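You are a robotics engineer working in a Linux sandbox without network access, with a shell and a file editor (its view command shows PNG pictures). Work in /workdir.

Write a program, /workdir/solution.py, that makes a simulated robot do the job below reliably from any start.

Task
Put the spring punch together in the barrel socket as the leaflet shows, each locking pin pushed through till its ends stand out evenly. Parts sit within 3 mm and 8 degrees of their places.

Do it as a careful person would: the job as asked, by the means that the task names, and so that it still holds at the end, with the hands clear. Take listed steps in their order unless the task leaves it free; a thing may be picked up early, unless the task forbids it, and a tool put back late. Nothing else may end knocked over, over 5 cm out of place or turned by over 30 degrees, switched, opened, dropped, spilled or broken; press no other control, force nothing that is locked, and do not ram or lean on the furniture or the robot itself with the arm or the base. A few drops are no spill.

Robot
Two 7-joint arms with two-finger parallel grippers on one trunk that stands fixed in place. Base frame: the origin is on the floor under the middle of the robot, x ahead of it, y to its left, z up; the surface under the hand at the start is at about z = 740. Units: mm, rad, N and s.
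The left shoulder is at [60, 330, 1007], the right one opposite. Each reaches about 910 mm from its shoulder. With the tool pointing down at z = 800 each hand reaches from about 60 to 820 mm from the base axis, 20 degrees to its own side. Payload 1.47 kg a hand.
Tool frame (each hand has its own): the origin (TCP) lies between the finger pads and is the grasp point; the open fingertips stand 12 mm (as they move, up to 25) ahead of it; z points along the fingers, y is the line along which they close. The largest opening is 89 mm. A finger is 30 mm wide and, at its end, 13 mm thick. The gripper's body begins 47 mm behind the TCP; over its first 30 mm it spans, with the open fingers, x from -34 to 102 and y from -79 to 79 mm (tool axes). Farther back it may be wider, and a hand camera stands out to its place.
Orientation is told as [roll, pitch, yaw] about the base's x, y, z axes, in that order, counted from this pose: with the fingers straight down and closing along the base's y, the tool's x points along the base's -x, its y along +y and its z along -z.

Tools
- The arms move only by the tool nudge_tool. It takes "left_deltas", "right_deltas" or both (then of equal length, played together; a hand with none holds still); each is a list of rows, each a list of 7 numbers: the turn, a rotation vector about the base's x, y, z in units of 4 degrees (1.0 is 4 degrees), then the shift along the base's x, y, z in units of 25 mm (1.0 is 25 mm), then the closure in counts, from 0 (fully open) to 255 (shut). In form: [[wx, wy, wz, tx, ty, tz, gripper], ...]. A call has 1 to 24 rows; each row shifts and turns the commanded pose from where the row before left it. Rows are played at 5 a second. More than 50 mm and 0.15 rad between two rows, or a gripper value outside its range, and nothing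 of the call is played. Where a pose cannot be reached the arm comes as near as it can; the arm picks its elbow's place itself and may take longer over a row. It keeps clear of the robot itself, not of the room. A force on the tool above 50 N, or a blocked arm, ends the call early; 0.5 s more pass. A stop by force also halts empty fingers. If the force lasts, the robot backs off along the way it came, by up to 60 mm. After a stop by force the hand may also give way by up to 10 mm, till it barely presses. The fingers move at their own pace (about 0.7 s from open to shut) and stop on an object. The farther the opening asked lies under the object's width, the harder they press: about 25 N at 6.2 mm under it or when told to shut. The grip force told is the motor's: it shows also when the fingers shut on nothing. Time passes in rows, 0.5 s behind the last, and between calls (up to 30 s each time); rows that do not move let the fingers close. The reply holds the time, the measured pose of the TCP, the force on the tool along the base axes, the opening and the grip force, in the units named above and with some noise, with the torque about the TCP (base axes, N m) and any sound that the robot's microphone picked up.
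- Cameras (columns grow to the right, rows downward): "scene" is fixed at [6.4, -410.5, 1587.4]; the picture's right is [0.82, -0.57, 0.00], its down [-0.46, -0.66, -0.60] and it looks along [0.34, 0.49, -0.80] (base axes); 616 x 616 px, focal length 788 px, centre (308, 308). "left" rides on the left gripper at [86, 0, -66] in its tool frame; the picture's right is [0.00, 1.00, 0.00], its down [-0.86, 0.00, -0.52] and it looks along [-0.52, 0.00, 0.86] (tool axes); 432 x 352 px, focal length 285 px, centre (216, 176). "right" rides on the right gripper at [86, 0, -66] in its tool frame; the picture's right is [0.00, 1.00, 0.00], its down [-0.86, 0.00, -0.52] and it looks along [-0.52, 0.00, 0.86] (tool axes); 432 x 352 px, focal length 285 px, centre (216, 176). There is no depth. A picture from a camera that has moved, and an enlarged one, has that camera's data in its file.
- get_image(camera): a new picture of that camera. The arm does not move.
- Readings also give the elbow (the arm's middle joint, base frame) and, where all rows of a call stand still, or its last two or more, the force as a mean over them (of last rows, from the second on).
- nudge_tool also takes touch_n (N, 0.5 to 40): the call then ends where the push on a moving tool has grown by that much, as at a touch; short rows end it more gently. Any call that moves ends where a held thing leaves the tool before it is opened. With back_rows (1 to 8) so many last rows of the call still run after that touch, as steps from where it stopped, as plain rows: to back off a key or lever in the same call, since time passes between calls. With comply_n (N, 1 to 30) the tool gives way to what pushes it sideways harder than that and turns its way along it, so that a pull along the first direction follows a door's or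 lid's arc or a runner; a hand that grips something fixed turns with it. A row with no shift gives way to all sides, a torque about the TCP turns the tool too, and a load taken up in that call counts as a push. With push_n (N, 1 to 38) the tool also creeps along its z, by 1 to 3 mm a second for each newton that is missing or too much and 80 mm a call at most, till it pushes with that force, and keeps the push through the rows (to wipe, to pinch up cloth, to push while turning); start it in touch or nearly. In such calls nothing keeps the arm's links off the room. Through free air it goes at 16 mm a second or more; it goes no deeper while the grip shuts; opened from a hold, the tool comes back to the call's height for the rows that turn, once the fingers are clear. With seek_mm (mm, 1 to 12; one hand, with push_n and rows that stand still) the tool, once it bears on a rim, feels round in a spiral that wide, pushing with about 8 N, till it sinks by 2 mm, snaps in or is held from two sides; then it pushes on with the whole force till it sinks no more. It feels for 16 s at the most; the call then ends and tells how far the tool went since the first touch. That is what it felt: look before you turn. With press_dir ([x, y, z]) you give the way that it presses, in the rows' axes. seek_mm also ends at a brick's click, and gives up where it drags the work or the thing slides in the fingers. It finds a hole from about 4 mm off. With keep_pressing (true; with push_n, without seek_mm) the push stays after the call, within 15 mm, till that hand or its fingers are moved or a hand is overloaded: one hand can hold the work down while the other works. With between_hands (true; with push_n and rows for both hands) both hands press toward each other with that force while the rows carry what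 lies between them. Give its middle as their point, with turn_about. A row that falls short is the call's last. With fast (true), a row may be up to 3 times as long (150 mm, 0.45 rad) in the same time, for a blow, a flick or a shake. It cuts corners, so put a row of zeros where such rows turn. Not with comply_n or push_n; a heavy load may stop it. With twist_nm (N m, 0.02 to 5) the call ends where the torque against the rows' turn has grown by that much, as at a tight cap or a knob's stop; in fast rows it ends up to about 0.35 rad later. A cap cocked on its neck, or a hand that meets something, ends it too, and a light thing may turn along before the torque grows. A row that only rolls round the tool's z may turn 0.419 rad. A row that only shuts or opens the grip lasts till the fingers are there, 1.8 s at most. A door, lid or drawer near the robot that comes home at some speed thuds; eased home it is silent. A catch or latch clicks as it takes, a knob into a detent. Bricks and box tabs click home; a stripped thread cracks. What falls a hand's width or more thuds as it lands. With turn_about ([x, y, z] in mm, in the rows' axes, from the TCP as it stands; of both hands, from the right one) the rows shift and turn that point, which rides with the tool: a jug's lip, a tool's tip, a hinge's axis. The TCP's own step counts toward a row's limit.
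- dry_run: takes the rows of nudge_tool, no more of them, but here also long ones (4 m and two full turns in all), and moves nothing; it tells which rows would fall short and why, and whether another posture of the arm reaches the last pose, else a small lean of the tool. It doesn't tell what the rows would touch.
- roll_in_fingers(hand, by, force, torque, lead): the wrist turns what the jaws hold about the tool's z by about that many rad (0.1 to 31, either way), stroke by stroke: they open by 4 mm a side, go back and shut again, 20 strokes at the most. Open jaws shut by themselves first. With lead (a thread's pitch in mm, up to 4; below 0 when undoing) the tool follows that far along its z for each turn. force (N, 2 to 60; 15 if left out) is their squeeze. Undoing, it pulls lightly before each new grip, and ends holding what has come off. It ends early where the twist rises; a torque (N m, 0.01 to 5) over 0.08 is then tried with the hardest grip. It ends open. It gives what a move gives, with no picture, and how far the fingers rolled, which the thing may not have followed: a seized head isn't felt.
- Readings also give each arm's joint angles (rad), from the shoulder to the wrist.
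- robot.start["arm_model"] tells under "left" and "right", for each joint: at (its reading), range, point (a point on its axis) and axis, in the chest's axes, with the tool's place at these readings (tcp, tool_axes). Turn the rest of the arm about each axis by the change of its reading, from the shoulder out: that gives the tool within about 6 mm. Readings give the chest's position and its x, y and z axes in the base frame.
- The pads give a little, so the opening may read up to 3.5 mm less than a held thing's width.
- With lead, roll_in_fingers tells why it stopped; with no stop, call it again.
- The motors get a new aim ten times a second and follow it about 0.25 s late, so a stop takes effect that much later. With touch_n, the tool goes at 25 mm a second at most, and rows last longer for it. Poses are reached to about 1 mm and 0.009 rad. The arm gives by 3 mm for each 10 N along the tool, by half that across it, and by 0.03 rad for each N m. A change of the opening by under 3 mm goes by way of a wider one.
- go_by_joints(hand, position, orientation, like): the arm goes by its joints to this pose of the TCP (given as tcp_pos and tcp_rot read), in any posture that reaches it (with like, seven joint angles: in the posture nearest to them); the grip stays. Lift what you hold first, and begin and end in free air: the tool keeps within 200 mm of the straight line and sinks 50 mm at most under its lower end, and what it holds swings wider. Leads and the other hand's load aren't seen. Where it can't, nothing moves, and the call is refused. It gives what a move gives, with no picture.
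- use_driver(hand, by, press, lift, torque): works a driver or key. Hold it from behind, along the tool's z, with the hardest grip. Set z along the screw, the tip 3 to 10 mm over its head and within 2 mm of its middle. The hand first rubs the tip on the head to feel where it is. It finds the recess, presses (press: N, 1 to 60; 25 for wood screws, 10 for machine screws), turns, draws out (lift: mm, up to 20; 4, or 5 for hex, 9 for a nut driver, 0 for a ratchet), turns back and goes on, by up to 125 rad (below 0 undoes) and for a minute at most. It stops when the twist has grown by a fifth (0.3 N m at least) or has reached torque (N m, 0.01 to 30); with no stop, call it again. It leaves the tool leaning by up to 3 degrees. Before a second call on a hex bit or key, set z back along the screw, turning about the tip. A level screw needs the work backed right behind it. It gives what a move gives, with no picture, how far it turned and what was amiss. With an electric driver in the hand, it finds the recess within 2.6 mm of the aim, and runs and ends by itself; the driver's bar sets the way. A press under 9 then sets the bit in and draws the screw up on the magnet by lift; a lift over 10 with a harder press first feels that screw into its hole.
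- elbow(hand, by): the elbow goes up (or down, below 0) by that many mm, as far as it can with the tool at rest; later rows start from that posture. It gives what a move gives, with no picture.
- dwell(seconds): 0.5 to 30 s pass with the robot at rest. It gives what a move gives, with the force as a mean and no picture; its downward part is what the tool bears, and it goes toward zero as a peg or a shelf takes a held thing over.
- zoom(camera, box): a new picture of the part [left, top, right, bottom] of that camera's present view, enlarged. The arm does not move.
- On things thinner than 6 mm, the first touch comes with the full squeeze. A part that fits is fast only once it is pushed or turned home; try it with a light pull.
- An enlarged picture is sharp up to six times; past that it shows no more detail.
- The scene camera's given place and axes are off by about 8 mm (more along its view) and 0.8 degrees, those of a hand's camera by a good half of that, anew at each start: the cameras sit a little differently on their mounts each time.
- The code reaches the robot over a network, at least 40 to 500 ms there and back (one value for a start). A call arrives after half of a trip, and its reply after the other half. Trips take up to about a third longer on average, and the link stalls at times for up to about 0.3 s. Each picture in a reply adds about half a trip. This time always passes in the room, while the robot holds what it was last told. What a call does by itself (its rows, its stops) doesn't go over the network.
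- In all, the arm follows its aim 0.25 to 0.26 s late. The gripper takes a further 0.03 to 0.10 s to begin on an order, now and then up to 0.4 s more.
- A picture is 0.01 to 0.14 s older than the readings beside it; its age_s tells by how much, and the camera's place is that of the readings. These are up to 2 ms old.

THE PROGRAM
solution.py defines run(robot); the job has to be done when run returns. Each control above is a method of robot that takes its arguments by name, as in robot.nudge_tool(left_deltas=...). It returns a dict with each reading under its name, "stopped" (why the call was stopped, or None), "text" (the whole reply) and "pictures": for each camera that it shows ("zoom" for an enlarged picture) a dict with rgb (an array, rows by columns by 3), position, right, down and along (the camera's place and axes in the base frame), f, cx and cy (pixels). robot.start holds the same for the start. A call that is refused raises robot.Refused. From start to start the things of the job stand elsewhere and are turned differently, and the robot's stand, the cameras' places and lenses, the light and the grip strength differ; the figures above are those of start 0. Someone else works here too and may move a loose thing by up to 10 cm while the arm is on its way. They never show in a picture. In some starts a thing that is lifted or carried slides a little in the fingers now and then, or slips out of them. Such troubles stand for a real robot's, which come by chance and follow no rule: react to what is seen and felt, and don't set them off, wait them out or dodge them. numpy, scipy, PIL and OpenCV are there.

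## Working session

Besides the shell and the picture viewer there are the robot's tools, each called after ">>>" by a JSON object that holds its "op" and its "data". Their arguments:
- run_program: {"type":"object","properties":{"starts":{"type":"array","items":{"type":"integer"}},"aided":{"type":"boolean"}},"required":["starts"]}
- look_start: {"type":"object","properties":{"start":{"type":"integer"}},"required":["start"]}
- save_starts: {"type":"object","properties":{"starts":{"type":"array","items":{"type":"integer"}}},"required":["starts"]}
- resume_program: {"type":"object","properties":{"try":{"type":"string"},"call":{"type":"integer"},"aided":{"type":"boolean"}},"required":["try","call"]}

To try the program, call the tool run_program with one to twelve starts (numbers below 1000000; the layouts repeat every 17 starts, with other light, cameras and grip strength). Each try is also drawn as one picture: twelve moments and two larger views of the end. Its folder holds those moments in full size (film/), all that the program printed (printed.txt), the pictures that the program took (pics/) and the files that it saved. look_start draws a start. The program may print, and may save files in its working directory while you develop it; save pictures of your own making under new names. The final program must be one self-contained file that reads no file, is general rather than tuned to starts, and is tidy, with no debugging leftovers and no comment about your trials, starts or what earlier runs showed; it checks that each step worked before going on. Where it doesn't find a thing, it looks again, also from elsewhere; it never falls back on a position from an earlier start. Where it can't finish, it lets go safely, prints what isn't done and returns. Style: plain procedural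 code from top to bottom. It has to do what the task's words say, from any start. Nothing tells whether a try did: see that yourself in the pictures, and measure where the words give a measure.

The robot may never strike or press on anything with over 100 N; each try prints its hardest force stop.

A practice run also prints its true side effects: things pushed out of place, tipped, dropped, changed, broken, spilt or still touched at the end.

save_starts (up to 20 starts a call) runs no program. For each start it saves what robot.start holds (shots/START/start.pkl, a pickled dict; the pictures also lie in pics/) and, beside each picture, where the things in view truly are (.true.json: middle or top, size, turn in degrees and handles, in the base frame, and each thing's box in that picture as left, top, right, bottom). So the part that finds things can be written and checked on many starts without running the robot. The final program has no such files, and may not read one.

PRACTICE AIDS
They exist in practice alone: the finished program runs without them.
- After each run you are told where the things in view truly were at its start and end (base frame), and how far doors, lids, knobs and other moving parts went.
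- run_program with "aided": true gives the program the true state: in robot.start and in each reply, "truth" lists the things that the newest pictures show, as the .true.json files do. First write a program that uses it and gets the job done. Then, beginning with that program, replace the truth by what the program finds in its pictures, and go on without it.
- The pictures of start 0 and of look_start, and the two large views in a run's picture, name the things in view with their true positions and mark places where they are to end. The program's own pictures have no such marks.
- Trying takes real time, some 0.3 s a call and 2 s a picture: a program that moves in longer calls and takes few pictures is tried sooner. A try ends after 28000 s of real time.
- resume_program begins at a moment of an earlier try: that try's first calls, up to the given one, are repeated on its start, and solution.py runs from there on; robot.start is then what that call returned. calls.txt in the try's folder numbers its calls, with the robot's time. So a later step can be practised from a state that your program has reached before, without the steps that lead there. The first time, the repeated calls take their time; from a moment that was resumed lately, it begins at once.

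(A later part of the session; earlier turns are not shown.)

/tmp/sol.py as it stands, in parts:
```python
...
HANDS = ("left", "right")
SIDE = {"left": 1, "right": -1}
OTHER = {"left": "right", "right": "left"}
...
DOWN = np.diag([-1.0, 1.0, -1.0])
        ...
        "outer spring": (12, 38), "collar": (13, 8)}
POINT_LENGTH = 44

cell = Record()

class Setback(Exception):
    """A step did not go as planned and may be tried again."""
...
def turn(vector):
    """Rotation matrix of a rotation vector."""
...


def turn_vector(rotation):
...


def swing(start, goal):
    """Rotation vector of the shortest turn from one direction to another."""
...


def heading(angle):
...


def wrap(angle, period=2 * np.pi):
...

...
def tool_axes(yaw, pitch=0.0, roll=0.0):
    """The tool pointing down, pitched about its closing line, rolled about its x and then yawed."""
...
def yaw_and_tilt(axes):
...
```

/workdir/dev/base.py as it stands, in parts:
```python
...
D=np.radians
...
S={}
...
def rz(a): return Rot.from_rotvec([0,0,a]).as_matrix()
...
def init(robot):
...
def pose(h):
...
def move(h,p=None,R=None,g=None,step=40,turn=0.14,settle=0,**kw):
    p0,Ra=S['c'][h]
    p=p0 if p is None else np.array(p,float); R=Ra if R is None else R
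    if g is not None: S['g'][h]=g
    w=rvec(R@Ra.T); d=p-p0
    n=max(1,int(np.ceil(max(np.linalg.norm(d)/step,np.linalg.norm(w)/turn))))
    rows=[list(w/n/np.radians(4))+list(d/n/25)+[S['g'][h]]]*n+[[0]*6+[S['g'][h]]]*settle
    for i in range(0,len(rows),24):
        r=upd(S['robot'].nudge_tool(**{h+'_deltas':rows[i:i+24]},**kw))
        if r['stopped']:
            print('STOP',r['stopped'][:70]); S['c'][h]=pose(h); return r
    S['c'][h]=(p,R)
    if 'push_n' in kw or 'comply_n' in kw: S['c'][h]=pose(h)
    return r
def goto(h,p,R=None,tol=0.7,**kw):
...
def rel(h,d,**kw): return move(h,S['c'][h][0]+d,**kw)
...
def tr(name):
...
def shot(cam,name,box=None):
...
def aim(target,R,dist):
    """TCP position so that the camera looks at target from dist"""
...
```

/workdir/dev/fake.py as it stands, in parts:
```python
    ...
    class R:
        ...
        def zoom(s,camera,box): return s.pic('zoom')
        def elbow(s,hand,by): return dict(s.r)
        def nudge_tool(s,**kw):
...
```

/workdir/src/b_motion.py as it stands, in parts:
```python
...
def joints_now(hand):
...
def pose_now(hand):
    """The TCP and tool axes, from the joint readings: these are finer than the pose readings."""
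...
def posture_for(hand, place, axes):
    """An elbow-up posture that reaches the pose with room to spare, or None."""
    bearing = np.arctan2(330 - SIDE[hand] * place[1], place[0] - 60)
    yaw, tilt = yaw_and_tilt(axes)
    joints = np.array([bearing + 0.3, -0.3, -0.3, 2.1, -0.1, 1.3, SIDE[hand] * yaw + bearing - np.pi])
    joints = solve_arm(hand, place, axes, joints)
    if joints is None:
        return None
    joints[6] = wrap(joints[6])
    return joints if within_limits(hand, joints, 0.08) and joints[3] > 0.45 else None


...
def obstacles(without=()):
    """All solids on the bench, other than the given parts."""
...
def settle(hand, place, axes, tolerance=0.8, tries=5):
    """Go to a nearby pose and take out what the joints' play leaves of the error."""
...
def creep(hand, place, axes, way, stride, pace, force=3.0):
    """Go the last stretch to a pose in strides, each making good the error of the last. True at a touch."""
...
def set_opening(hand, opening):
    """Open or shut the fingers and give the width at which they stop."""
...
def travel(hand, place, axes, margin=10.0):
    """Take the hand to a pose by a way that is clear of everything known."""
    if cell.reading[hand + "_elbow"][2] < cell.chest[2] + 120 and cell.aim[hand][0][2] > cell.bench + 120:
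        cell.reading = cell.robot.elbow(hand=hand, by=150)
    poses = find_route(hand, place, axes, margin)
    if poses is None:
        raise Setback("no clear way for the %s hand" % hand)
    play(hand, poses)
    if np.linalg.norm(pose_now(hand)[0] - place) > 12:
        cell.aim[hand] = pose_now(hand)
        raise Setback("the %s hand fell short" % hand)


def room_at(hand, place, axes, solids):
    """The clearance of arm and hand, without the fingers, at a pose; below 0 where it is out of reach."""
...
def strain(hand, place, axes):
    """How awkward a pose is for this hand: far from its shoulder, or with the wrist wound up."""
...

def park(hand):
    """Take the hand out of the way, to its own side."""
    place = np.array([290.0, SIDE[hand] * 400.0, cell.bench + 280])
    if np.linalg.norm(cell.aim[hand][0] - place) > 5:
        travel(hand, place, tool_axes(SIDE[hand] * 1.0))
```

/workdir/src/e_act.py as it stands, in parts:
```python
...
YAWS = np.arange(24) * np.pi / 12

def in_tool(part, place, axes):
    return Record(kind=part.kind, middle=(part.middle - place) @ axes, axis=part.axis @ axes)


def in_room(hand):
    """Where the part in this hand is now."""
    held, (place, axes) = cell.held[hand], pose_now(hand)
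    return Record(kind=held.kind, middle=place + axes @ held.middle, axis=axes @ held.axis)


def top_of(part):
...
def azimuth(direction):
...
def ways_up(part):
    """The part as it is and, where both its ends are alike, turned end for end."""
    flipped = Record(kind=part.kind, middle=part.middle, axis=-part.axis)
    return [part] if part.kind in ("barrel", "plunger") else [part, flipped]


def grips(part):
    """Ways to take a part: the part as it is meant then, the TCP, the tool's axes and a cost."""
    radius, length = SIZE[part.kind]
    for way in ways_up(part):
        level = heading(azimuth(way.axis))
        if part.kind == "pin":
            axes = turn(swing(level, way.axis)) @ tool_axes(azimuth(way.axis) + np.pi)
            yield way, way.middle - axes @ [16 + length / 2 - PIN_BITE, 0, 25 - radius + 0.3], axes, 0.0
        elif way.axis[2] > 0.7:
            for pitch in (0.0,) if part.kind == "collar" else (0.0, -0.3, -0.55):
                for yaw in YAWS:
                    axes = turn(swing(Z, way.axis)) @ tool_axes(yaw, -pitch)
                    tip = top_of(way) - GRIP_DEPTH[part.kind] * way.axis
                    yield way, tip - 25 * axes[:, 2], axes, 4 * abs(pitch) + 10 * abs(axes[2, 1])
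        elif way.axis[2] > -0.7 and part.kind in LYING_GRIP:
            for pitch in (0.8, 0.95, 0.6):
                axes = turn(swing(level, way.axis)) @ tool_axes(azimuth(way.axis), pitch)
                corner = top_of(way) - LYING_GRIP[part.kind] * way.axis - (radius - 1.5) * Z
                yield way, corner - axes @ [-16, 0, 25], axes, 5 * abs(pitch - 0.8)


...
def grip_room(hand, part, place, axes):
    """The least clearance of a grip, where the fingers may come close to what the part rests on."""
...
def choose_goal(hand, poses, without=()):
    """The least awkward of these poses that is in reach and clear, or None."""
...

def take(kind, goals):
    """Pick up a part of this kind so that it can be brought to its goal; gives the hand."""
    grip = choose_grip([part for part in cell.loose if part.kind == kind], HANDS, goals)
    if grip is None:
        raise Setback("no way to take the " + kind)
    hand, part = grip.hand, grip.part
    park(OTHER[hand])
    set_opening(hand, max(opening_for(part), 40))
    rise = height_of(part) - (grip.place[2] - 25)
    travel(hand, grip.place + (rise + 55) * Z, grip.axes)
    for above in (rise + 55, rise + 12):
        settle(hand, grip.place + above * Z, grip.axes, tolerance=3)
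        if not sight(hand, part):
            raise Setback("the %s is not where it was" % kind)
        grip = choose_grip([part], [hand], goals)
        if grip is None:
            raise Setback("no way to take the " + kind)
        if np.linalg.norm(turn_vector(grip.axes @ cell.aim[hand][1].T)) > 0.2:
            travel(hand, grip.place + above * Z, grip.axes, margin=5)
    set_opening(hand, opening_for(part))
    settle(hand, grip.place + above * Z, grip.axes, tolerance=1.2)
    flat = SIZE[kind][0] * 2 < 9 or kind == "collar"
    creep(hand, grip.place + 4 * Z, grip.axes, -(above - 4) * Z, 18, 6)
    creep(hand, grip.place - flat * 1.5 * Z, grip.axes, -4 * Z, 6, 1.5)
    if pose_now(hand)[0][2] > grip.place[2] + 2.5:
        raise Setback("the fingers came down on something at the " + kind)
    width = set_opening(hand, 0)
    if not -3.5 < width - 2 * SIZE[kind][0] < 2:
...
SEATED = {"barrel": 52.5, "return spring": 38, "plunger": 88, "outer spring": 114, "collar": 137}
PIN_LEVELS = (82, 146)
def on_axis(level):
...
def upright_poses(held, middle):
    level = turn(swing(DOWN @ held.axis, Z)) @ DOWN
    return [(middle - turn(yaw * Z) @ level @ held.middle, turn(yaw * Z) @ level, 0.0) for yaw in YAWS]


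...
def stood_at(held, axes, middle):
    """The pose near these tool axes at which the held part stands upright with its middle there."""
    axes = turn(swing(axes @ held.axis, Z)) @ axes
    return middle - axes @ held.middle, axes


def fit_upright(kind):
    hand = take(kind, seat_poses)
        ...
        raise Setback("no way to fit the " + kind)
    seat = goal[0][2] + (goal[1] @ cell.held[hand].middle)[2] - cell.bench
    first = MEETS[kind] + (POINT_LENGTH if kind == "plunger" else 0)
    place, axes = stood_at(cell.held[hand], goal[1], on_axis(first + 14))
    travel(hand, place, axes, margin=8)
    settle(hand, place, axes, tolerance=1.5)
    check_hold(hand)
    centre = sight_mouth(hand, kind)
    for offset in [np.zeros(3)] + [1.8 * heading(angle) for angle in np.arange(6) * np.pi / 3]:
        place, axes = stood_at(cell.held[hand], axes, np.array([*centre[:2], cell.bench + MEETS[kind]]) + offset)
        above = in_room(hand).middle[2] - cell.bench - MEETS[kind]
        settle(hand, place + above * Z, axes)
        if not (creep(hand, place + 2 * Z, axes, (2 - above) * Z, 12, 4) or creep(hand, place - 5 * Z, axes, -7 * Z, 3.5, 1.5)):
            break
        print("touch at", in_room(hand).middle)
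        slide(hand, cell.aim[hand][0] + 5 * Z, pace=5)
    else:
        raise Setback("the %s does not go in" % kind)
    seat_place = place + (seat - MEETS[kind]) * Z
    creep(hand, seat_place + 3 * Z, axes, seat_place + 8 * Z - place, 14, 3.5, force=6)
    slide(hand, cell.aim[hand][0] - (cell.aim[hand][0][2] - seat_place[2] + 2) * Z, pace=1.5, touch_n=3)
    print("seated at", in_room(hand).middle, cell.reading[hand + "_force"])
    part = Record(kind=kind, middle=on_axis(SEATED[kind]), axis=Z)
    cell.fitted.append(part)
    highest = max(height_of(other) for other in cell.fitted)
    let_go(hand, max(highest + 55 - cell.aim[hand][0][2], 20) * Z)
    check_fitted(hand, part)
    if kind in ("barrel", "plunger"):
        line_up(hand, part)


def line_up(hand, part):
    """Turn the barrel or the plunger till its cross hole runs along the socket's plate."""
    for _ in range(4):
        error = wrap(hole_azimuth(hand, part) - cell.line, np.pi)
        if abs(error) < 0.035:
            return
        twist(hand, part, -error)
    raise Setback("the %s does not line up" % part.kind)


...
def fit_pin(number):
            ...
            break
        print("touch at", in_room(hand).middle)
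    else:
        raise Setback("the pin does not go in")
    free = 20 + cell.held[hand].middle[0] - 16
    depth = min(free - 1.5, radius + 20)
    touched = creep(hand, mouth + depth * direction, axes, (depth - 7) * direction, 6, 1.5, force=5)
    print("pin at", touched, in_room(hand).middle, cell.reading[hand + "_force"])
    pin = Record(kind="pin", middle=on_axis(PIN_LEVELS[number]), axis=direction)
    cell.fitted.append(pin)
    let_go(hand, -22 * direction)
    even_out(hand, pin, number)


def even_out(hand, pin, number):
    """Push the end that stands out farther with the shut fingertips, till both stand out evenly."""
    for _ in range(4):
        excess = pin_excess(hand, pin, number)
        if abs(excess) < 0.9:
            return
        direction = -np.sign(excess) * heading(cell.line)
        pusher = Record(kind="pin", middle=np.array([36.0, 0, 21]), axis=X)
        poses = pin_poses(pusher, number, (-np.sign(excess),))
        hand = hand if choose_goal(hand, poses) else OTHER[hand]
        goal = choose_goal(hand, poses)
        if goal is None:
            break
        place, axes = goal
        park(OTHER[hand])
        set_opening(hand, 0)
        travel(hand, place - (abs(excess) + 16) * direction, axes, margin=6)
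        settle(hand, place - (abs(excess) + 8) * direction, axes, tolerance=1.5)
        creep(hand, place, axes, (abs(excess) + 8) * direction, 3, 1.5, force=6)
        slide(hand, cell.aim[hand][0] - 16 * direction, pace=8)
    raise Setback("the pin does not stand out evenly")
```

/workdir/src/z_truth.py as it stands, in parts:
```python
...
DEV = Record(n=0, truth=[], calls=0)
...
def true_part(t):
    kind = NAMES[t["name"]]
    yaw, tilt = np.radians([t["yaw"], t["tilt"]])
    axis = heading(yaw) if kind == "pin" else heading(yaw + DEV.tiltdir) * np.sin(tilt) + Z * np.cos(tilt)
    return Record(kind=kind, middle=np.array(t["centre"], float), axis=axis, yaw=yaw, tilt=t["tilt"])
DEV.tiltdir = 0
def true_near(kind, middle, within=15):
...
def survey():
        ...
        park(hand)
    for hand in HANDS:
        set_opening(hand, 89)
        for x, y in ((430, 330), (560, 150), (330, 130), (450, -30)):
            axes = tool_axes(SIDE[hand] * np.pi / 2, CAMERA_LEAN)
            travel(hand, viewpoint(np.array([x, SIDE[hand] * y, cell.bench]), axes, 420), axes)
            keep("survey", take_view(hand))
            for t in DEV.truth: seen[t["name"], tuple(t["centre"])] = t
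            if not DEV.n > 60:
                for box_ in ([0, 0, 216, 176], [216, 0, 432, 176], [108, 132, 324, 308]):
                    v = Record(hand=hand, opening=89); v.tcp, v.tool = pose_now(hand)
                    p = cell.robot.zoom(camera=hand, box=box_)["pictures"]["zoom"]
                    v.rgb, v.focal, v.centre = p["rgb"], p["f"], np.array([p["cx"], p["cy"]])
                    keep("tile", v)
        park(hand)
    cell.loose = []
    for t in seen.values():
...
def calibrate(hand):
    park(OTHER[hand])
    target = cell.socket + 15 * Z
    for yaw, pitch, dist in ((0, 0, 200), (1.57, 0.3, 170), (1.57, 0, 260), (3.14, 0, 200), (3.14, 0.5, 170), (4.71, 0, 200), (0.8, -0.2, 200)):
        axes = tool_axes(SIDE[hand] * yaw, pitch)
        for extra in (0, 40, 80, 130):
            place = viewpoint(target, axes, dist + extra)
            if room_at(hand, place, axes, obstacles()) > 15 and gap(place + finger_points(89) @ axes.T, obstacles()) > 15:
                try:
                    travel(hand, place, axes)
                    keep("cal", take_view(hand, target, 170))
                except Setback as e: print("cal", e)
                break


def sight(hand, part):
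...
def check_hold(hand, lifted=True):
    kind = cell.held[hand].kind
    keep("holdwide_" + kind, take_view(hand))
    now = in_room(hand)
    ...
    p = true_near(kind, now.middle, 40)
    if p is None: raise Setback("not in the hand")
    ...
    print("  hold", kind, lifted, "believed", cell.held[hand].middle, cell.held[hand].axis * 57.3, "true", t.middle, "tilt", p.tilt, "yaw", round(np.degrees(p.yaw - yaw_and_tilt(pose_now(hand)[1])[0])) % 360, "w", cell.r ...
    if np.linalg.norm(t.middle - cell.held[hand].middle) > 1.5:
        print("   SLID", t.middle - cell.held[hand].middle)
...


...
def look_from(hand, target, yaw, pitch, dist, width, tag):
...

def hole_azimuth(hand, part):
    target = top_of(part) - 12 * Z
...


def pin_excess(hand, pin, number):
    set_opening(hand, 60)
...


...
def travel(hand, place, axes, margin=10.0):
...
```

View /tmp/a.png

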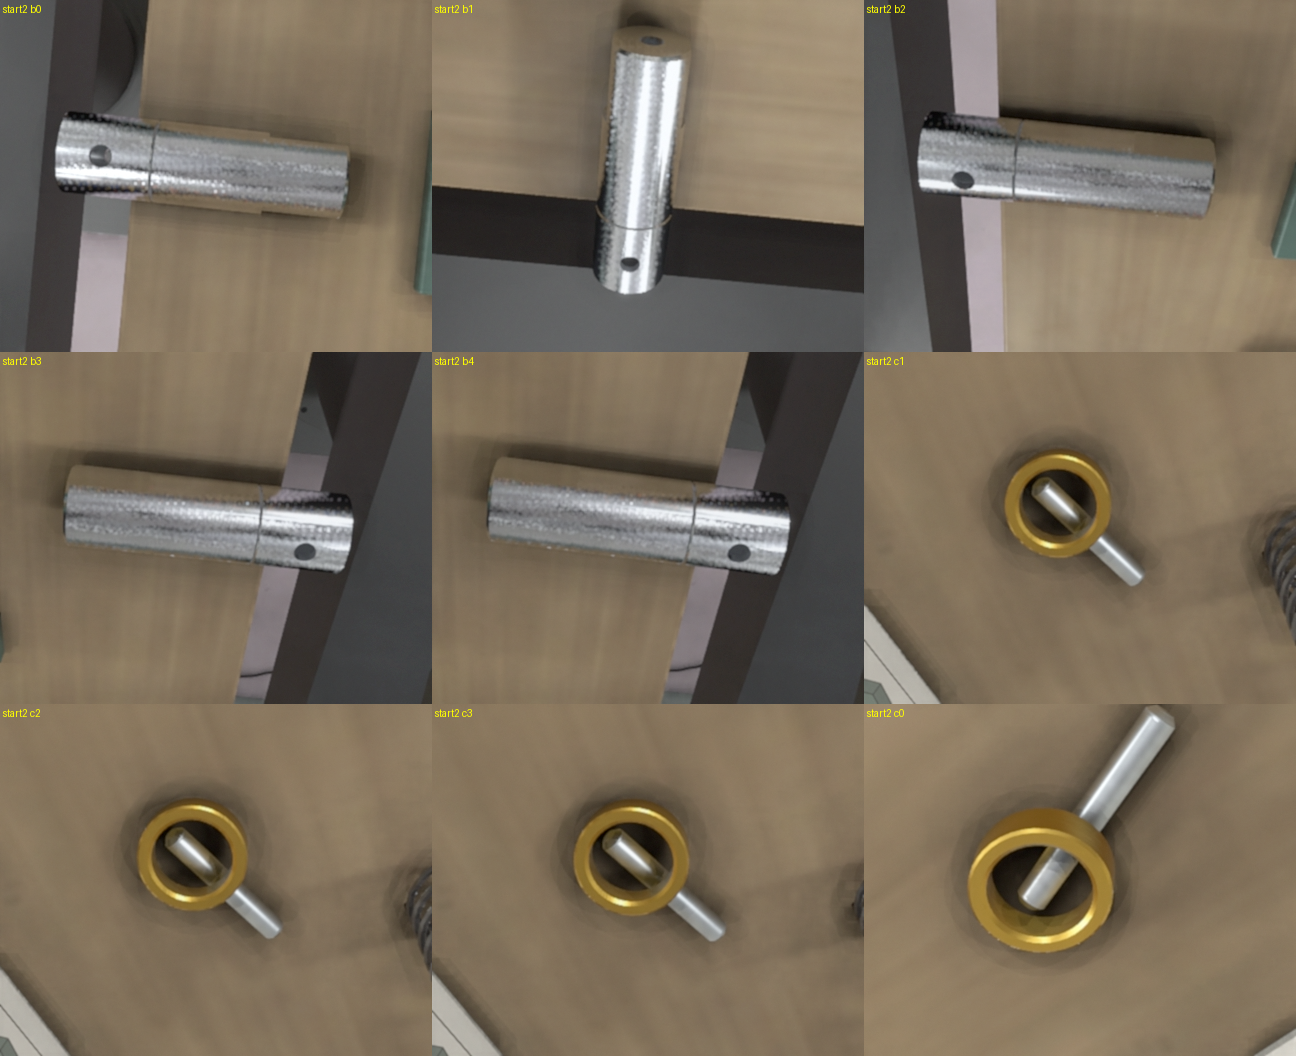

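```bash
cd /workdir
cat > dev/e9.py <<'E'
def run(robot):
    robot.start.update(robot.dwell(seconds=0.5))
    init(robot)
    h='left' if robot.start['left_grip_force']>5 else 'right'
    K=np.array([317.3,-9.6,0]); R=pose(h)[1]; R=rz(D(-11))@Rot.from_rotvec(np.cross(R[:,2],[0,0,-1])).as_matrix()@R
    held=np.array([0.5,0.2,42.5])
    def at(dx,dy,z): return K+[dx,dy,z]-R@held
    def rep(tag):
        p,A=pose(h); r=S['r']; print(tag,p+A@held-K,'F',r.get(h+'_mean force',r[h+'_force']),[(x['centre'],x['yaw']) for x in tr('barrel')],(r['stopped'] or '')[:60])
    shot(h,'a')
    for kw in (dict(touch_n=8),dict(touch_n=8,comply_n=1.5)):
      for off in ((0,0),(1.5,0),(0,-1.5),(-2.2,0),(1.5,2)):
        goto(h,at(*off,815),R,tol=.5); rep('above')
        rel(h,[0,0,-12],step=1.5,**kw); rep('   '+str(list(kw)))
        if S['r']['stopped']:
            rel(h,[0,0,-6],step=1,**kw); rep('      again')
        S['c'][h]=pose(h); rel(h,[0,0,816-(pose(h)[0]+R@held)[2]],step=5)
E
cat dev/base.py dev/e9.py | sed "s/print('STOP',r\['stopped'\]\[:70\]); //" > solution.py
```

```text
(no output)
```

>>> {"op": "resume_program", "data": {"try": "013_start0", "call": 100, "aided": true}}

```text
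start 0: the program ran to its end; ended at 245 s after 73 calls; force stops 0; side effects: sp barrel is still touched; picture: runs/016_start0/film.png
truly, at the start (base frame, mm): drilled barrel middle [449.0, 73.0, 782.0], turned -78.0 degrees; return spring middle [374.0, 162.0, 768.0], turned -88.0 degrees; pointed plunger middle [375.0, 104.0, 816.0], turned -88.0 degrees; locking pin middle [241.0, -180.0, 743.0], turned -90.0 degrees; outer spring middle [423.0, -129.0, 759.0], turned 65.0 degrees; brass collar middle [254.0, 58.0, 744.0], turned -128.0 degrees; locking pin middle [238.0, -117.0, 743.0], turned 158.0 degrees; pin rest middle [327.0, -160.0, 752.0], turned -90.0 degrees; plunger stand middle [374.0, 164.0, 765.0], turned -88.0 degrees; leaflet middle [653.0, -10.0, 873.0], turned -99.0 degrees; scrap tray middle [442.0, -550.0, 754.0], turned -90.0 degrees
truly, at the end (base frame, mm): drilled barrel middle [320.0, -8.0, 817.0], turned -93.0 degrees; pointed plunger middle [375.0, 104.0, 816.0], turned -88.0 degrees; locking pin middle [241.0, -180.0, 743.0], turned -90.0 degrees; outer spring middle [423.0, -129.0, 759.0], turned 65.0 degrees; brass collar middle [254.0, 58.0, 744.0], turned -128.0 degrees; locking pin middle [238.0, -117.0, 743.0], turned 158.0 degrees; pin rest middle [327.0, -160.0, 752.0], turned -90.0 degrees; plunger stand middle [374.0, 164.0, 765.0], turned -88.0 degrees; leaflet middle [653.0, -10.0, 873.0], turned -99.0 degrees; scrap tray middle [442.0, -550.0, 754.0], turned -90.0 degrees
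0], -90.0)] 
   ['touch_n'] [ -0.49  -0.45 803.38] F [0.3, 0.3, -1.9] [([316.0, -10.0, 803.0], -90.0)] 
above [  0.43  -0.98 814.85] F [0.1, 0.8, -2.6] [([318.0, -10.0, 815.0], -90.0)] 
   ['touch_n'] [  0.16  -1.6  803.46] F [-1.6, 0.6, -1.6] [([317.0, -11.0, 803.0], -90.0)] 
above [  0.34  -0.55 814.94] F [-0.9, -0.1, -2.6] [([317.0, -10.0, 814.0], -90.0)] 
   ['touch_n'] [ -0.33  -0.02 802.1 ] F [-0.1, -0.3, -1.8] [([317.0, -10.0, 802.0], -90.0)] 
above [ -1.67  -0.12 815.17] F [0.5, 0.0, -2.5] [([315.0, -10.0, 815.0], -91.0)] 
   ['touch_n'] [ -1.87  -1.23 802.79] F [0.6, -0.3, -2.4] [([316.0, -11.0, 803.0], -91.0)] 
above [  1.81   1.44 814.54] F [0.7, 0.0, -1.6] [([319.0, -8.0, 814.0], -91.0)] 
   ['touch_n'] [  1.22   0.65 811.66] F [0.2, -0.9, -0.9] [([319.0, -9.0, 812.0], -91.0)] stopped in row 7 (left hand): the force on the tool changed 
      again [  0.54   0.13 811.66] F [0.9, 0.6, -0.6] [([319.0, -9.0, 812.0], -91.0)] stopped in row 5 (left hand): the force on the tool changed 
above [ -0.85   0.49 813.51] F [0.1, 0.1, -1.9] [([317.0, -8.0, 813.0], -91.0)] 
   ['touch_n', 'comply_n'] [ -0.41  -0.   809.92] F [0.6, 0.1, -1.7] [([316.0, -10.0, 810.0], -92.0)] stopped in row 6 (left hand): the force on the tool changed 
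      again [ -1.17  -0.78 804.05] F [0.4, -0.3, -2.1] [([316.0, -10.0, 804.0], -92.0)] 
above [  1.42   0.37 813.67] F [0.5, 0.4, -2.1] [([319.0, -10.0, 814.0], -92.0)] 
   ['touch_n', 'comply_n'] [  1.22  -0.38 802.65] F [0.2, 0.2, -1.5] [([318.0, -10.0, 803.0], -92.0)] 
above [  1.86  -1.48 815.65] F [0.1, 0.5, -2.3] [([319.0, -11.0, 815.0], -92.0)] 
   ['touch_n', 'comply_n'] [  1.03  -1.34 810.66] F [-1.1, -0.1, -2.0] [([318.0, -11.0, 811.0], -92.0)] stopped in row 7 (left hand): the force on the tool changed 
      again [  1.02  -1.34 810.66] F [-0.2, -0.4, -1.5] [([318.0, -11.0, 811.0], -92.0)] stopped in row 5 (left hand): the force on the tool changed 
above [ -2.23   0.77 813.99] F [-0.6, 0.7, -2.1] [([314.0, -9.0, 814.0], -92.0)] 
   ['touch_n', 'comply_n'] [ -1.71   0.08 813.08] F [0.4, 0.6, -2.2] [([314.0, -9.0, 812.0], -93.0)] stopped in row 5 (left hand): the force on the tool changed 
      again [ -2.41   0.52 812.11] F [-0.7, -0.4, -2.8] [([315.0, -9.0, 812.0], -93.0)] stopped in row 5 (left hand): the force on the tool changed 
above [  1.66   1.93 814.9 ] F [0.4, 0.0, -1.0] [([318.0, -8.0, 815.0], -93.0)] 
   ['touch_n', 'comply_n'] [  1.42   2.05 801.92] F [0.1, -0.1, -1.9] [([318.0, -9.0, 803.0], -93.0)]
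```

```bash
cd /workdir/src; python3 - <<'E'
s=open('b_motion.py').read()
a=s.index('def park(hand):')
s=s[:a]+'''def park(hand):
    """Take the hand out of the way, to its own side, and put the elbow back up if it has strayed."""
    place, yaw = np.array([390.0, SIDE[hand] * 440.0, cell.bench + 300]), SIDE[hand] * 1.3
    if np.linalg.norm(pose_now(hand)[0] - place) > 12:
        travel(hand, place, tool_axes(yaw))
    posture = posture_for(hand, place, tool_axes(yaw))
    if np.abs(joints_now(hand) - posture).max() > 0.45:
        cell.reading = cell.robot.go_by_joints(hand=hand, position=place.tolist(), orientation=[0, 0, yaw],
                                               like=posture.tolist())
        cell.aim[hand] = pose_now(hand)
'''
s=s.replace('''    if cell.reading[hand + "_elbow"][2] < cell.chest[2] + 120 and cell.aim[hand][0][2] > cell.bench + 120:
        cell.reading = cell.robot.elbow(hand=hand, by=150)
''','')
s=s.replace("joints = np.array([bearing + 0.3, -0.3, -0.3, 2.1, -0.1, 1.3,","joints = np.array([bearing + 0.15, -0.3, -0.15, 2.1, -0.05, 1.3,")
open('b_motion.py','w').write(s)

s=open('e_act.py').read()
s=s.replace('''def in_tool(part, place, axes):
    return Record(kind=part.kind, middle=(part.middle - place) @ axes, axis=part.axis @ axes)


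def in_room(hand):
    """Where the part in this hand is now."""
    held, (place, axes) = cell.held[hand], pose_now(hand)
    return Record(kind=held.kind, middle=place + axes @ held.middle, axis=axes @ held.axis)
''','''def in_tool(part, place, axes):
    return moved(part, axes.T, -place @ axes)


def in_room(hand):
    """Where the part in this hand is now."""
    place, axes = pose_now(hand)
    return moved(cell.held[hand], axes, place)
''')
s=s.replace('''    flipped = Record(kind=part.kind, middle=part.middle, axis=-part.axis)
    return [part] if part.kind in ("barrel", "plunger") else [part, flipped]''','''    return [part] if part.kind in DRILLED else [part, new_part(part.kind, part.middle, -part.axis)]''')
s=s.replace('''                    yield way, tip - 25 * axes[:, 2], axes, 4 * abs(pitch) + 10 * abs(axes[2, 1])
''','''                    cost = 4 * abs(pitch) + 10 * abs(axes[2, 1])
                    if way.bore is not None:
                        cost += 12 * (way.bore @ axes[:, 1]) ** 2
                    yield way, tip - 25 * axes[:, 2], axes, cost
''')
s=s.replace('''    for above in (rise + 55, rise + 12):
        settle(hand, grip.place + above * Z, grip.axes, tolerance=3)
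        if not sight(hand, part):
            raise Setback("the %s is not where it was" % kind)
''','''    for above in (rise + 55, rise + 12):
        settle(hand, grip.place + above * Z, grip.axes, tolerance=3)
        if not sight(hand, part):
            raise Setback("the %s is not where it was" % kind)
        if kind in DRILLED and part.axis[2] > 0.7 and part.bore is None:
            find_bore(hand, part)
''')
s=s.replace('''        if np.linalg.norm(turn_vector(grip.axes @ cell.aim[hand][1].T)) > 0.2:
            travel(hand, grip.place + above * Z, grip.axes, margin=5)
''','''        if np.linalg.norm(turn_vector(grip.axes @ cell.aim[hand][1].T)) > 0.2:
            travel(hand, grip.place + above * Z, grip.axes, margin=5)
''')
s=s.replace('''    level = turn(swing(DOWN @ held.axis, Z)) @ DOWN
    return [(middle - turn(yaw * Z) @ level @ held.middle, turn(yaw * Z) @ level, 0.0) for yaw in YAWS]
''','''    """Poses that hold a part upright with its middle there, and its cross hole, if known, along the plate."""
    level = turn(swing(DOWN @ held.axis, Z)) @ DOWN
    yaws = YAWS if held.bore is None else cell.line - azimuth(level @ held.bore) + np.array([0, np.pi])
    return [(middle - turn(yaw * Z) @ level @ held.middle, turn(yaw * Z) @ level, 0.0) for yaw in yaws]
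''')
s=s.replace('''    axes = turn(swing(axes @ held.axis, Z)) @ axes
    return middle - axes @ held.middle, axes
''','''    axes = turn(swing(axes @ held.axis, Z)) @ axes
    if held.bore is not None:
        axes = turn(wrap(cell.line - azimuth(axes @ held.bore), np.pi) * Z) @ axes
    return middle - axes @ held.middle, axes
''')
s=s.replace('''        if not (creep(hand, place + 2 * Z, axes, (2 - above) * Z, 12, 4) or creep(hand, place - 5 * Z, axes, -7 * Z, 3.5, 1.5)):
            break
''','''        if above > 6:
            creep(hand, place + 4 * Z, axes, (4 - above) * Z, 12, 4)
        settle(hand, place + 2.5 * Z, axes, tolerance=0.7)
        if not creep(hand, place - 5 * Z, axes, -7.5 * Z, 2.5, 1.25, force=6):
            break
''')
s=s.replace('''        settle(hand, place + above * Z, axes)
''','''        settle(hand, place + above * Z, axes, tolerance=1.5)
''')
s=s.replace("[1.8 * heading","[1.5 * heading")
s=s.replace("Record(kind=kind, middle=on_axis(SEATED[kind]), axis=Z)","new_part(kind, on_axis(SEATED[kind]))")
s=s.replace('''    if kind in ("barrel", "plunger"):
        line_up(hand, part)''','''    if kind == "plunger":
        line_up(hand, part)''')
s=s.replace('''        error = wrap(hole_azimuth(hand, part) - cell.line, np.pi)
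''','''        find_bore(hand, part)
        error = wrap(azimuth(part.bore) - cell.line, np.pi)
''')
s=s.replace('Record(kind="pin", middle=on_axis(PIN_LEVELS[number]), axis=direction)','new_part("pin", on_axis(PIN_LEVELS[number]), direction)')
s=s.replace('Record(kind="pin", middle=np.array([36.0, 0, 21]), axis=X)','new_part("pin", np.array([36.0, 0, 21]), X)')
s=s.replace('''def take(kind, goals):
    """Pick up a part of this kind so that it can be brought to its goal; gives the hand."""
''','''def take(kind, goals):
    """Pick up a part of this kind so that it can be brought to its goal; gives the hand."""
    for hand in HANDS:
        park(hand)
''').replace('''    park(OTHER[hand])
    set_opening(hand, max''','''    set_opening(hand, max''')
open('e_act.py','w').write(s)

s=open('a_head.py').read()
s=s.replace('''POINT_LENGTH = 44
''','''POINT_LENGTH = 44
DRILLED = ("barrel", "plunger")
''')
s=s.rstrip('\n')+'''


def new_part(kind, middle, axis=Z, bore=None):
    """A part with its pose; bore is the direction of its cross hole, where that is known."""
    return Record(kind=kind, middle=middle, axis=axis, bore=bore)


def moved(part, rotation, shift):
    return new_part(part.kind, rotation @ part.middle + shift, rotation @ part.axis,
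                    None if part.bore is None else rotation @ part.bore)


'''
open('a_head.py','w').write(s)

s=open('z_truth.py').read()
s=s.replace("axis=axis, yaw=yaw, tilt=t[\"tilt\"])","axis=axis, bore=None, yaw=yaw, tilt=t[\"tilt\"])")
s=s.replace('''    axis = heading(yaw) if kind == "pin" else heading(yaw + DEV.tiltdir) * np.sin(tilt) + Z * np.cos(tilt)
''','''    axis = heading(yaw) if kind == "pin" else heading(yaw - np.pi / 2) * np.sin(tilt) + Z * np.cos(tilt)
    if kind == "collar" and t["tilt"] > 8: axis = heading(np.radians(-68)) * np.sin(tilt) + Z * np.cos(tilt)
''')
a=s.index("def hole_azimuth"); b=s.index("def pin_excess")
s=s[:a]+'''def find_bore(hand, part):
    target = top_of(part) - 12 * Z
    yaw0 = yaw_and_tilt(cell.aim[hand][1])[0]
    for yaw in (yaw0, yaw0 + 1.57 * (1 if joints_now(hand)[6] * SIDE[hand] < 0 else -1)):
        look_from(hand, target, yaw, -0.2, 160, 70, "azimuth_" + part.kind)
    p = true_near(part.kind, part.middle)
    print("  azimuth", part.kind, round(np.degrees(p.yaw)))
    part.bore = heading(p.yaw)


'''+s[b:]
s=s.replace('''    if np.linalg.norm(t.middle - cell.held[hand].middle) > 1.5:''','''    if cell.held[hand].bore is not None: cell.held[hand].bore = heading(p.yaw) @ pose_now(hand)[1]
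    if np.linalg.norm(t.middle - cell.held[hand].middle) > 1.5:''')
s=s.replace("            if not DEV.n > 60:","            if DEV.n < 35:")
open('z_truth.py','w').write(s)
s=open('../dev/fake.py').read()
s=s.replace("        def elbow(s,hand,by): return dict(s.r)","""        def go_by_joints(s,hand,position,orientation,like):
            s.r[hand+'_joint angles']=like; s.cmd.pop(hand,None); s.r['time_s']+=3; return dict(s.r)""")
open('../dev/fake.py','w').write(s)
E
cd ..; cat > mk.sh <<'E'
#!/bin/bash
cd /workdir/src; out=$1; shift; cat "$@" > $out
E
chmod +x mk.sh; ./mk.sh /tmp/sol.py a_head.py b_motion.py c_cam.py e_act.py z_truth.py;  OMP_NUM_THREADS=1 timeout 550 python3 dev/fake.py /tmp/sol.py $(seq 0 16) 2>&1 | grep -E "####|SETBACK|FAKE|Error|error|look|cal |end t|still|line " | awk '!/FAKE/ || c++<5' | cut -c1-200
```

```text
#### layout 0
end t 418.499999999991
#### layout 1
SETBACK no way to take the pin call 299
SETBACK no way to take the pin call 343
SETBACK no way to take the pin call 387
end t 437.79999999999023
#### layout 2
SETBACK the fingers missed the collar call 279
SETBACK the fingers missed the collar call 339
SETBACK the fingers missed the collar call 399
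end t 465.8999999999891
#### layout 3
SETBACK no clear way for the left hand call 298
SETBACK no clear way for the left hand call 343
SETBACK no clear way for the left hand call 388
end t 440.2999999999902
#### layout 4
SETBACK no clear way for the left hand call 299
SETBACK no clear way for the left hand call 344
end t 472.99999999998863
#### layout 5
SETBACK no clear way for the left hand call 197
SETBACK no clear way for the left hand call 242
SETBACK no clear way for the left hand call 287
end t 311.6999999999954
#### layout 6
SETBACK no way to take the pin call 300
SETBACK no way to take the pin call 344
SETBACK no way to take the pin call 388
end t 440.49999999999005
#### layout 7
SETBACK no clear way for the right hand call 209
still holding
#### layout 8
end t 424.8999999999908
#### layout 9
end t 426.1999999999908
#### layout 10
end t 420.8999999999911
#### layout 11
end t 415.09999999999127
#### layout 12
SETBACK no way to take the pin call 299
SETBACK no way to take the pin call 343
SETBACK no way to take the pin call 387
end t 443.39999999999014
#### layout 13
end t 421.0999999999911
#### layout 14
SETBACK no way to take the collar call 270
SETBACK no way to take the collar call 314
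SETBACK no way to take the collar call 359
end t 407.59999999999167
#### layout 15
SETBACK no clear way for the left hand call 302
SETBACK no clear way for the left hand call 347
SETBACK no clear way for the left hand call 392
end t 448.7999999999898
#### layout 16
end t 417.4999999999915
```

```bash
cd /workdir; cat > /tmp/dbg.py <<'E'

_cg = choose_grip
def choose_grip(parts, hands, goals):
    g = _cg(parts, hands, goals)
    if parts[0].kind in ("pin","collar") and (len(hands) == 2):
      if g: print("   GRIP", g.hand, g.place, yaw_and_tilt(g.axes)[0].round(2))
      if not g or np.hypot(g.place[0]-60, g.place[1]-SIDE[g.hand]*330)>560:
        for part in parts:
            for way, place, axes, cost in list(grips(part))[::1 if part.kind=="pin" else 6]:
                for hand in hands:
                    print("     OPT", hand, place, "yaw %.2f strain %.1f room %.1f %.1f" % (yaw_and_tilt(axes)[0], strain(hand, place, axes), grip_room(hand, part, place, axes), room_at(hand, place, axes, obstacles())), choose_goal(hand, goals(in_tool(way, place, axes)), [part]) is not None)
    return g
_fr = find_route
def find_route(hand, place, axes, margin):
    r = _fr(hand, place, axes, margin)
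    if r is None:
        with np.printoptions(precision=2): print("   NOROUTE", hand, cell.aim[hand][0], joints_now(hand), place, posture_for(hand, place, axes), yaw_and_tilt(axes)); raise SystemExit
    return r
E
./mk.sh /tmp/sol.py a_head.py b_motion.py c_cam.py e_act.py z_truth.py /tmp/dbg.py; for n in 1 3 4 5 7 14; do OMP_NUM_THREADS=1 timeout 550 python3 dev/fake.py /tmp/sol.py $n 2>&1 | grep -E "####|SETBACK|GRIP|OPT|NOROUTE|Error" | awk '/SETBACK/{exit}{print}'; done
```

```text
#### layout 1
   GRIP right [ 395.  -225.1  765.3] -1.2
   GRIP left [ 320. -193.  766.] 1.57
     OPT left [ 320. -193.  766.] yaw 0.00 strain 1.2 room -11.8 -8.8 True
     OPT right [ 320. -193.  766.] yaw 0.00 strain 1.7 room -11.8 -8.8 True
     OPT left [ 320. -193.  766.] yaw 1.57 strain 0.9 room 8.9 13.5 True
     OPT right [ 320. -193.  766.] yaw 1.57 strain 1.1 room 8.9 13.5 True
     OPT left [ 320. -193.  766.] yaw 3.14 strain 1.4 room -11.8 -8.8 True
     OPT right [ 320. -193.  766.] yaw 3.14 strain 0.8 room -11.8 -8.8 True
     OPT left [ 320. -193.  766.] yaw -1.57 strain 2.8 room -10.9 -7.9 True
     OPT right [ 320. -193.  766.] yaw -1.57 strain 0.4 room -10.9 -7.9 True
     OPT left [225.3 -47.2 765.3] yaw 2.58 strain 0.4 room -9.3 -6.3 True
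     OPT right [225.3 -47.2 765.3] yaw 2.58 strain 0.9 room -9.3 -6.3 True
     OPT left [272.7 -76.8 765.3] yaw -0.56 strain 1.6 room -9.9 -6.9 True
     OPT right [272.7 -76.8 765.3] yaw -0.56 strain 0.3 room -9.9 -6.9 True
#### layout 3
   GRIP left [253.3 -27.5 765.3] 1.38
   GRIP right [243.  43. 766.] -1.31
   GRIP left [ 281.9 -342.4  765.3] 1.4
     OPT left [ 272.1 -397.6  765.3] yaw -1.75 strain 5.3 room -4.0 -1.0 True
     OPT right [ 272.1 -397.6  765.3] yaw -1.75 strain 0.9 room -4.0 -1.0 True
     OPT left [ 281.9 -342.4  765.3] yaw 1.40 strain 2.4 room 34.3 58.3 True
     OPT right [ 281.9 -342.4  765.3] yaw 1.40 strain 1.6 room -4.0 -1.0 True
   NOROUTE left [ 390.  440. 1040.] [-0.48 -0.45  0.13  2.26  0.06  1.33 -2.22] [ 281.86 -342.43  826.  ] [ 1.32  1.07 -0.15  0.81  0.14  1.27 -0.54] (np.float64(1.3962634015954634), array([ 0., -0.,  0.]))
#### layout 4
   GRIP right [ 248.5 -175.6  765.3] -0.51
   GRIP left [ 229. -135.  766.] 1.31
   GRIP left [ 305.2 -267.7  765.3] 0.45
     OPT left [ 305.2 -267.7  765.3] yaw 0.45 strain 1.8 room 45.8 48.8 True
     OPT right [ 305.2 -267.7  765.3] yaw 0.45 strain 3.0 room -4.0 -1.0 True
     OPT left [ 254.8 -292.3  765.3] yaw -2.69 strain 2.3 room 55.3 58.3 True
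     OPT right [ 254.8 -292.3  765.3] yaw -2.69 strain 1.4 room -4.0 -1.0 True
   NOROUTE left [ 390.  440. 1040.] [-0.24 -0.45 -0.07  2.26 -0.03  1.33 -2.13] [ 305.17 -267.73  826.  ] [ 1.29  0.75 -0.16  1.37  0.13  1.02 -1.58] (np.float64(0.45378560551852537), array([ 0., -0.,  0.]))
#### layout 5
   GRIP left [ 283.5 -354.8  765.3] 0.58
     OPT left [ 236.5 -385.2  765.3] yaw -2.57 strain 3.6 room -4.0 -1.0 True
     OPT right [ 236.5 -385.2  765.3] yaw -2.57 strain 1.5 room -4.0 -1.0 True
     OPT left [ 283.5 -354.8  765.3] yaw 0.58 strain 2.8 room 36.7 50.7 True
     OPT right [ 283.5 -354.8  765.3] yaw 0.58 strain 1.8 room -4.0 -1.0 True
     OPT left [226.8 -75.3 765.3] yaw 2.55 strain 0.4 room -7.0 -4.0 True
     OPT right [226.8 -75.3 765.3] yaw 2.55 strain 1.0 room -7.0 -4.0 True
     OPT left [ 273.2 -106.7  765.3] yaw -0.59 strain 1.7 room -9.4 -6.4 True
     OPT right [ 273.2 -106.7  765.3] yaw -0.59 strain 0.4 room -9.4 -6.4 True
   NOROUTE left [ 389.99  439.99 1040.  ] [-0.17 -0.45 -0.12  2.26 -0.06  1.33 -2.11] [ 283.48 -354.75  826.  ] [ 1.3   1.22 -0.15  0.55  0.14  1.38 -1.35] (np.float64(0.5759586531581286), array([ 0., -0.,  0.]))
#### layout 7
   GRIP right [415.3  33.4 765.3] -0.35
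   NOROUTE right [415.31  33.42 783.8 ] [ 0.65  0.41  0.15  2.09 -0.1   0.65 -1.93] [ 300.39 -134.11  834.1 ] None (np.float64(-1.5708078939613124), array([-0.  , -0.95,  0.  ]))
#### layout 14
   GRIP left [570.1 183.4 765.3] 0.72
     OPT left [620.   4. 766.] yaw 0.00 strain 2.9 room 0.2 3.2 True
     OPT right [620.   4. 766.] yaw 0.00 strain 2.9 room 0.2 3.2 True
     OPT left [620.   4. 766.] yaw 1.57 strain 1.6 room -12.6 -9.6 True
     OPT right [620.   4. 766.] yaw 1.57 strain 2.4 room -12.6 -9.6 True
     OPT left [620.   4. 766.] yaw 3.14 strain 2.1 room 0.2 3.2 True
     OPT right [620.   4. 766.] yaw 3.14 strain 2.1 room 0.2 3.2 True
     OPT left [620.   4. 766.] yaw -1.57 strain 2.4 room -12.6 -9.6 True
     OPT right [620.   4. 766.] yaw -1.57 strain 1.7 room -12.6 -9.6 True
```

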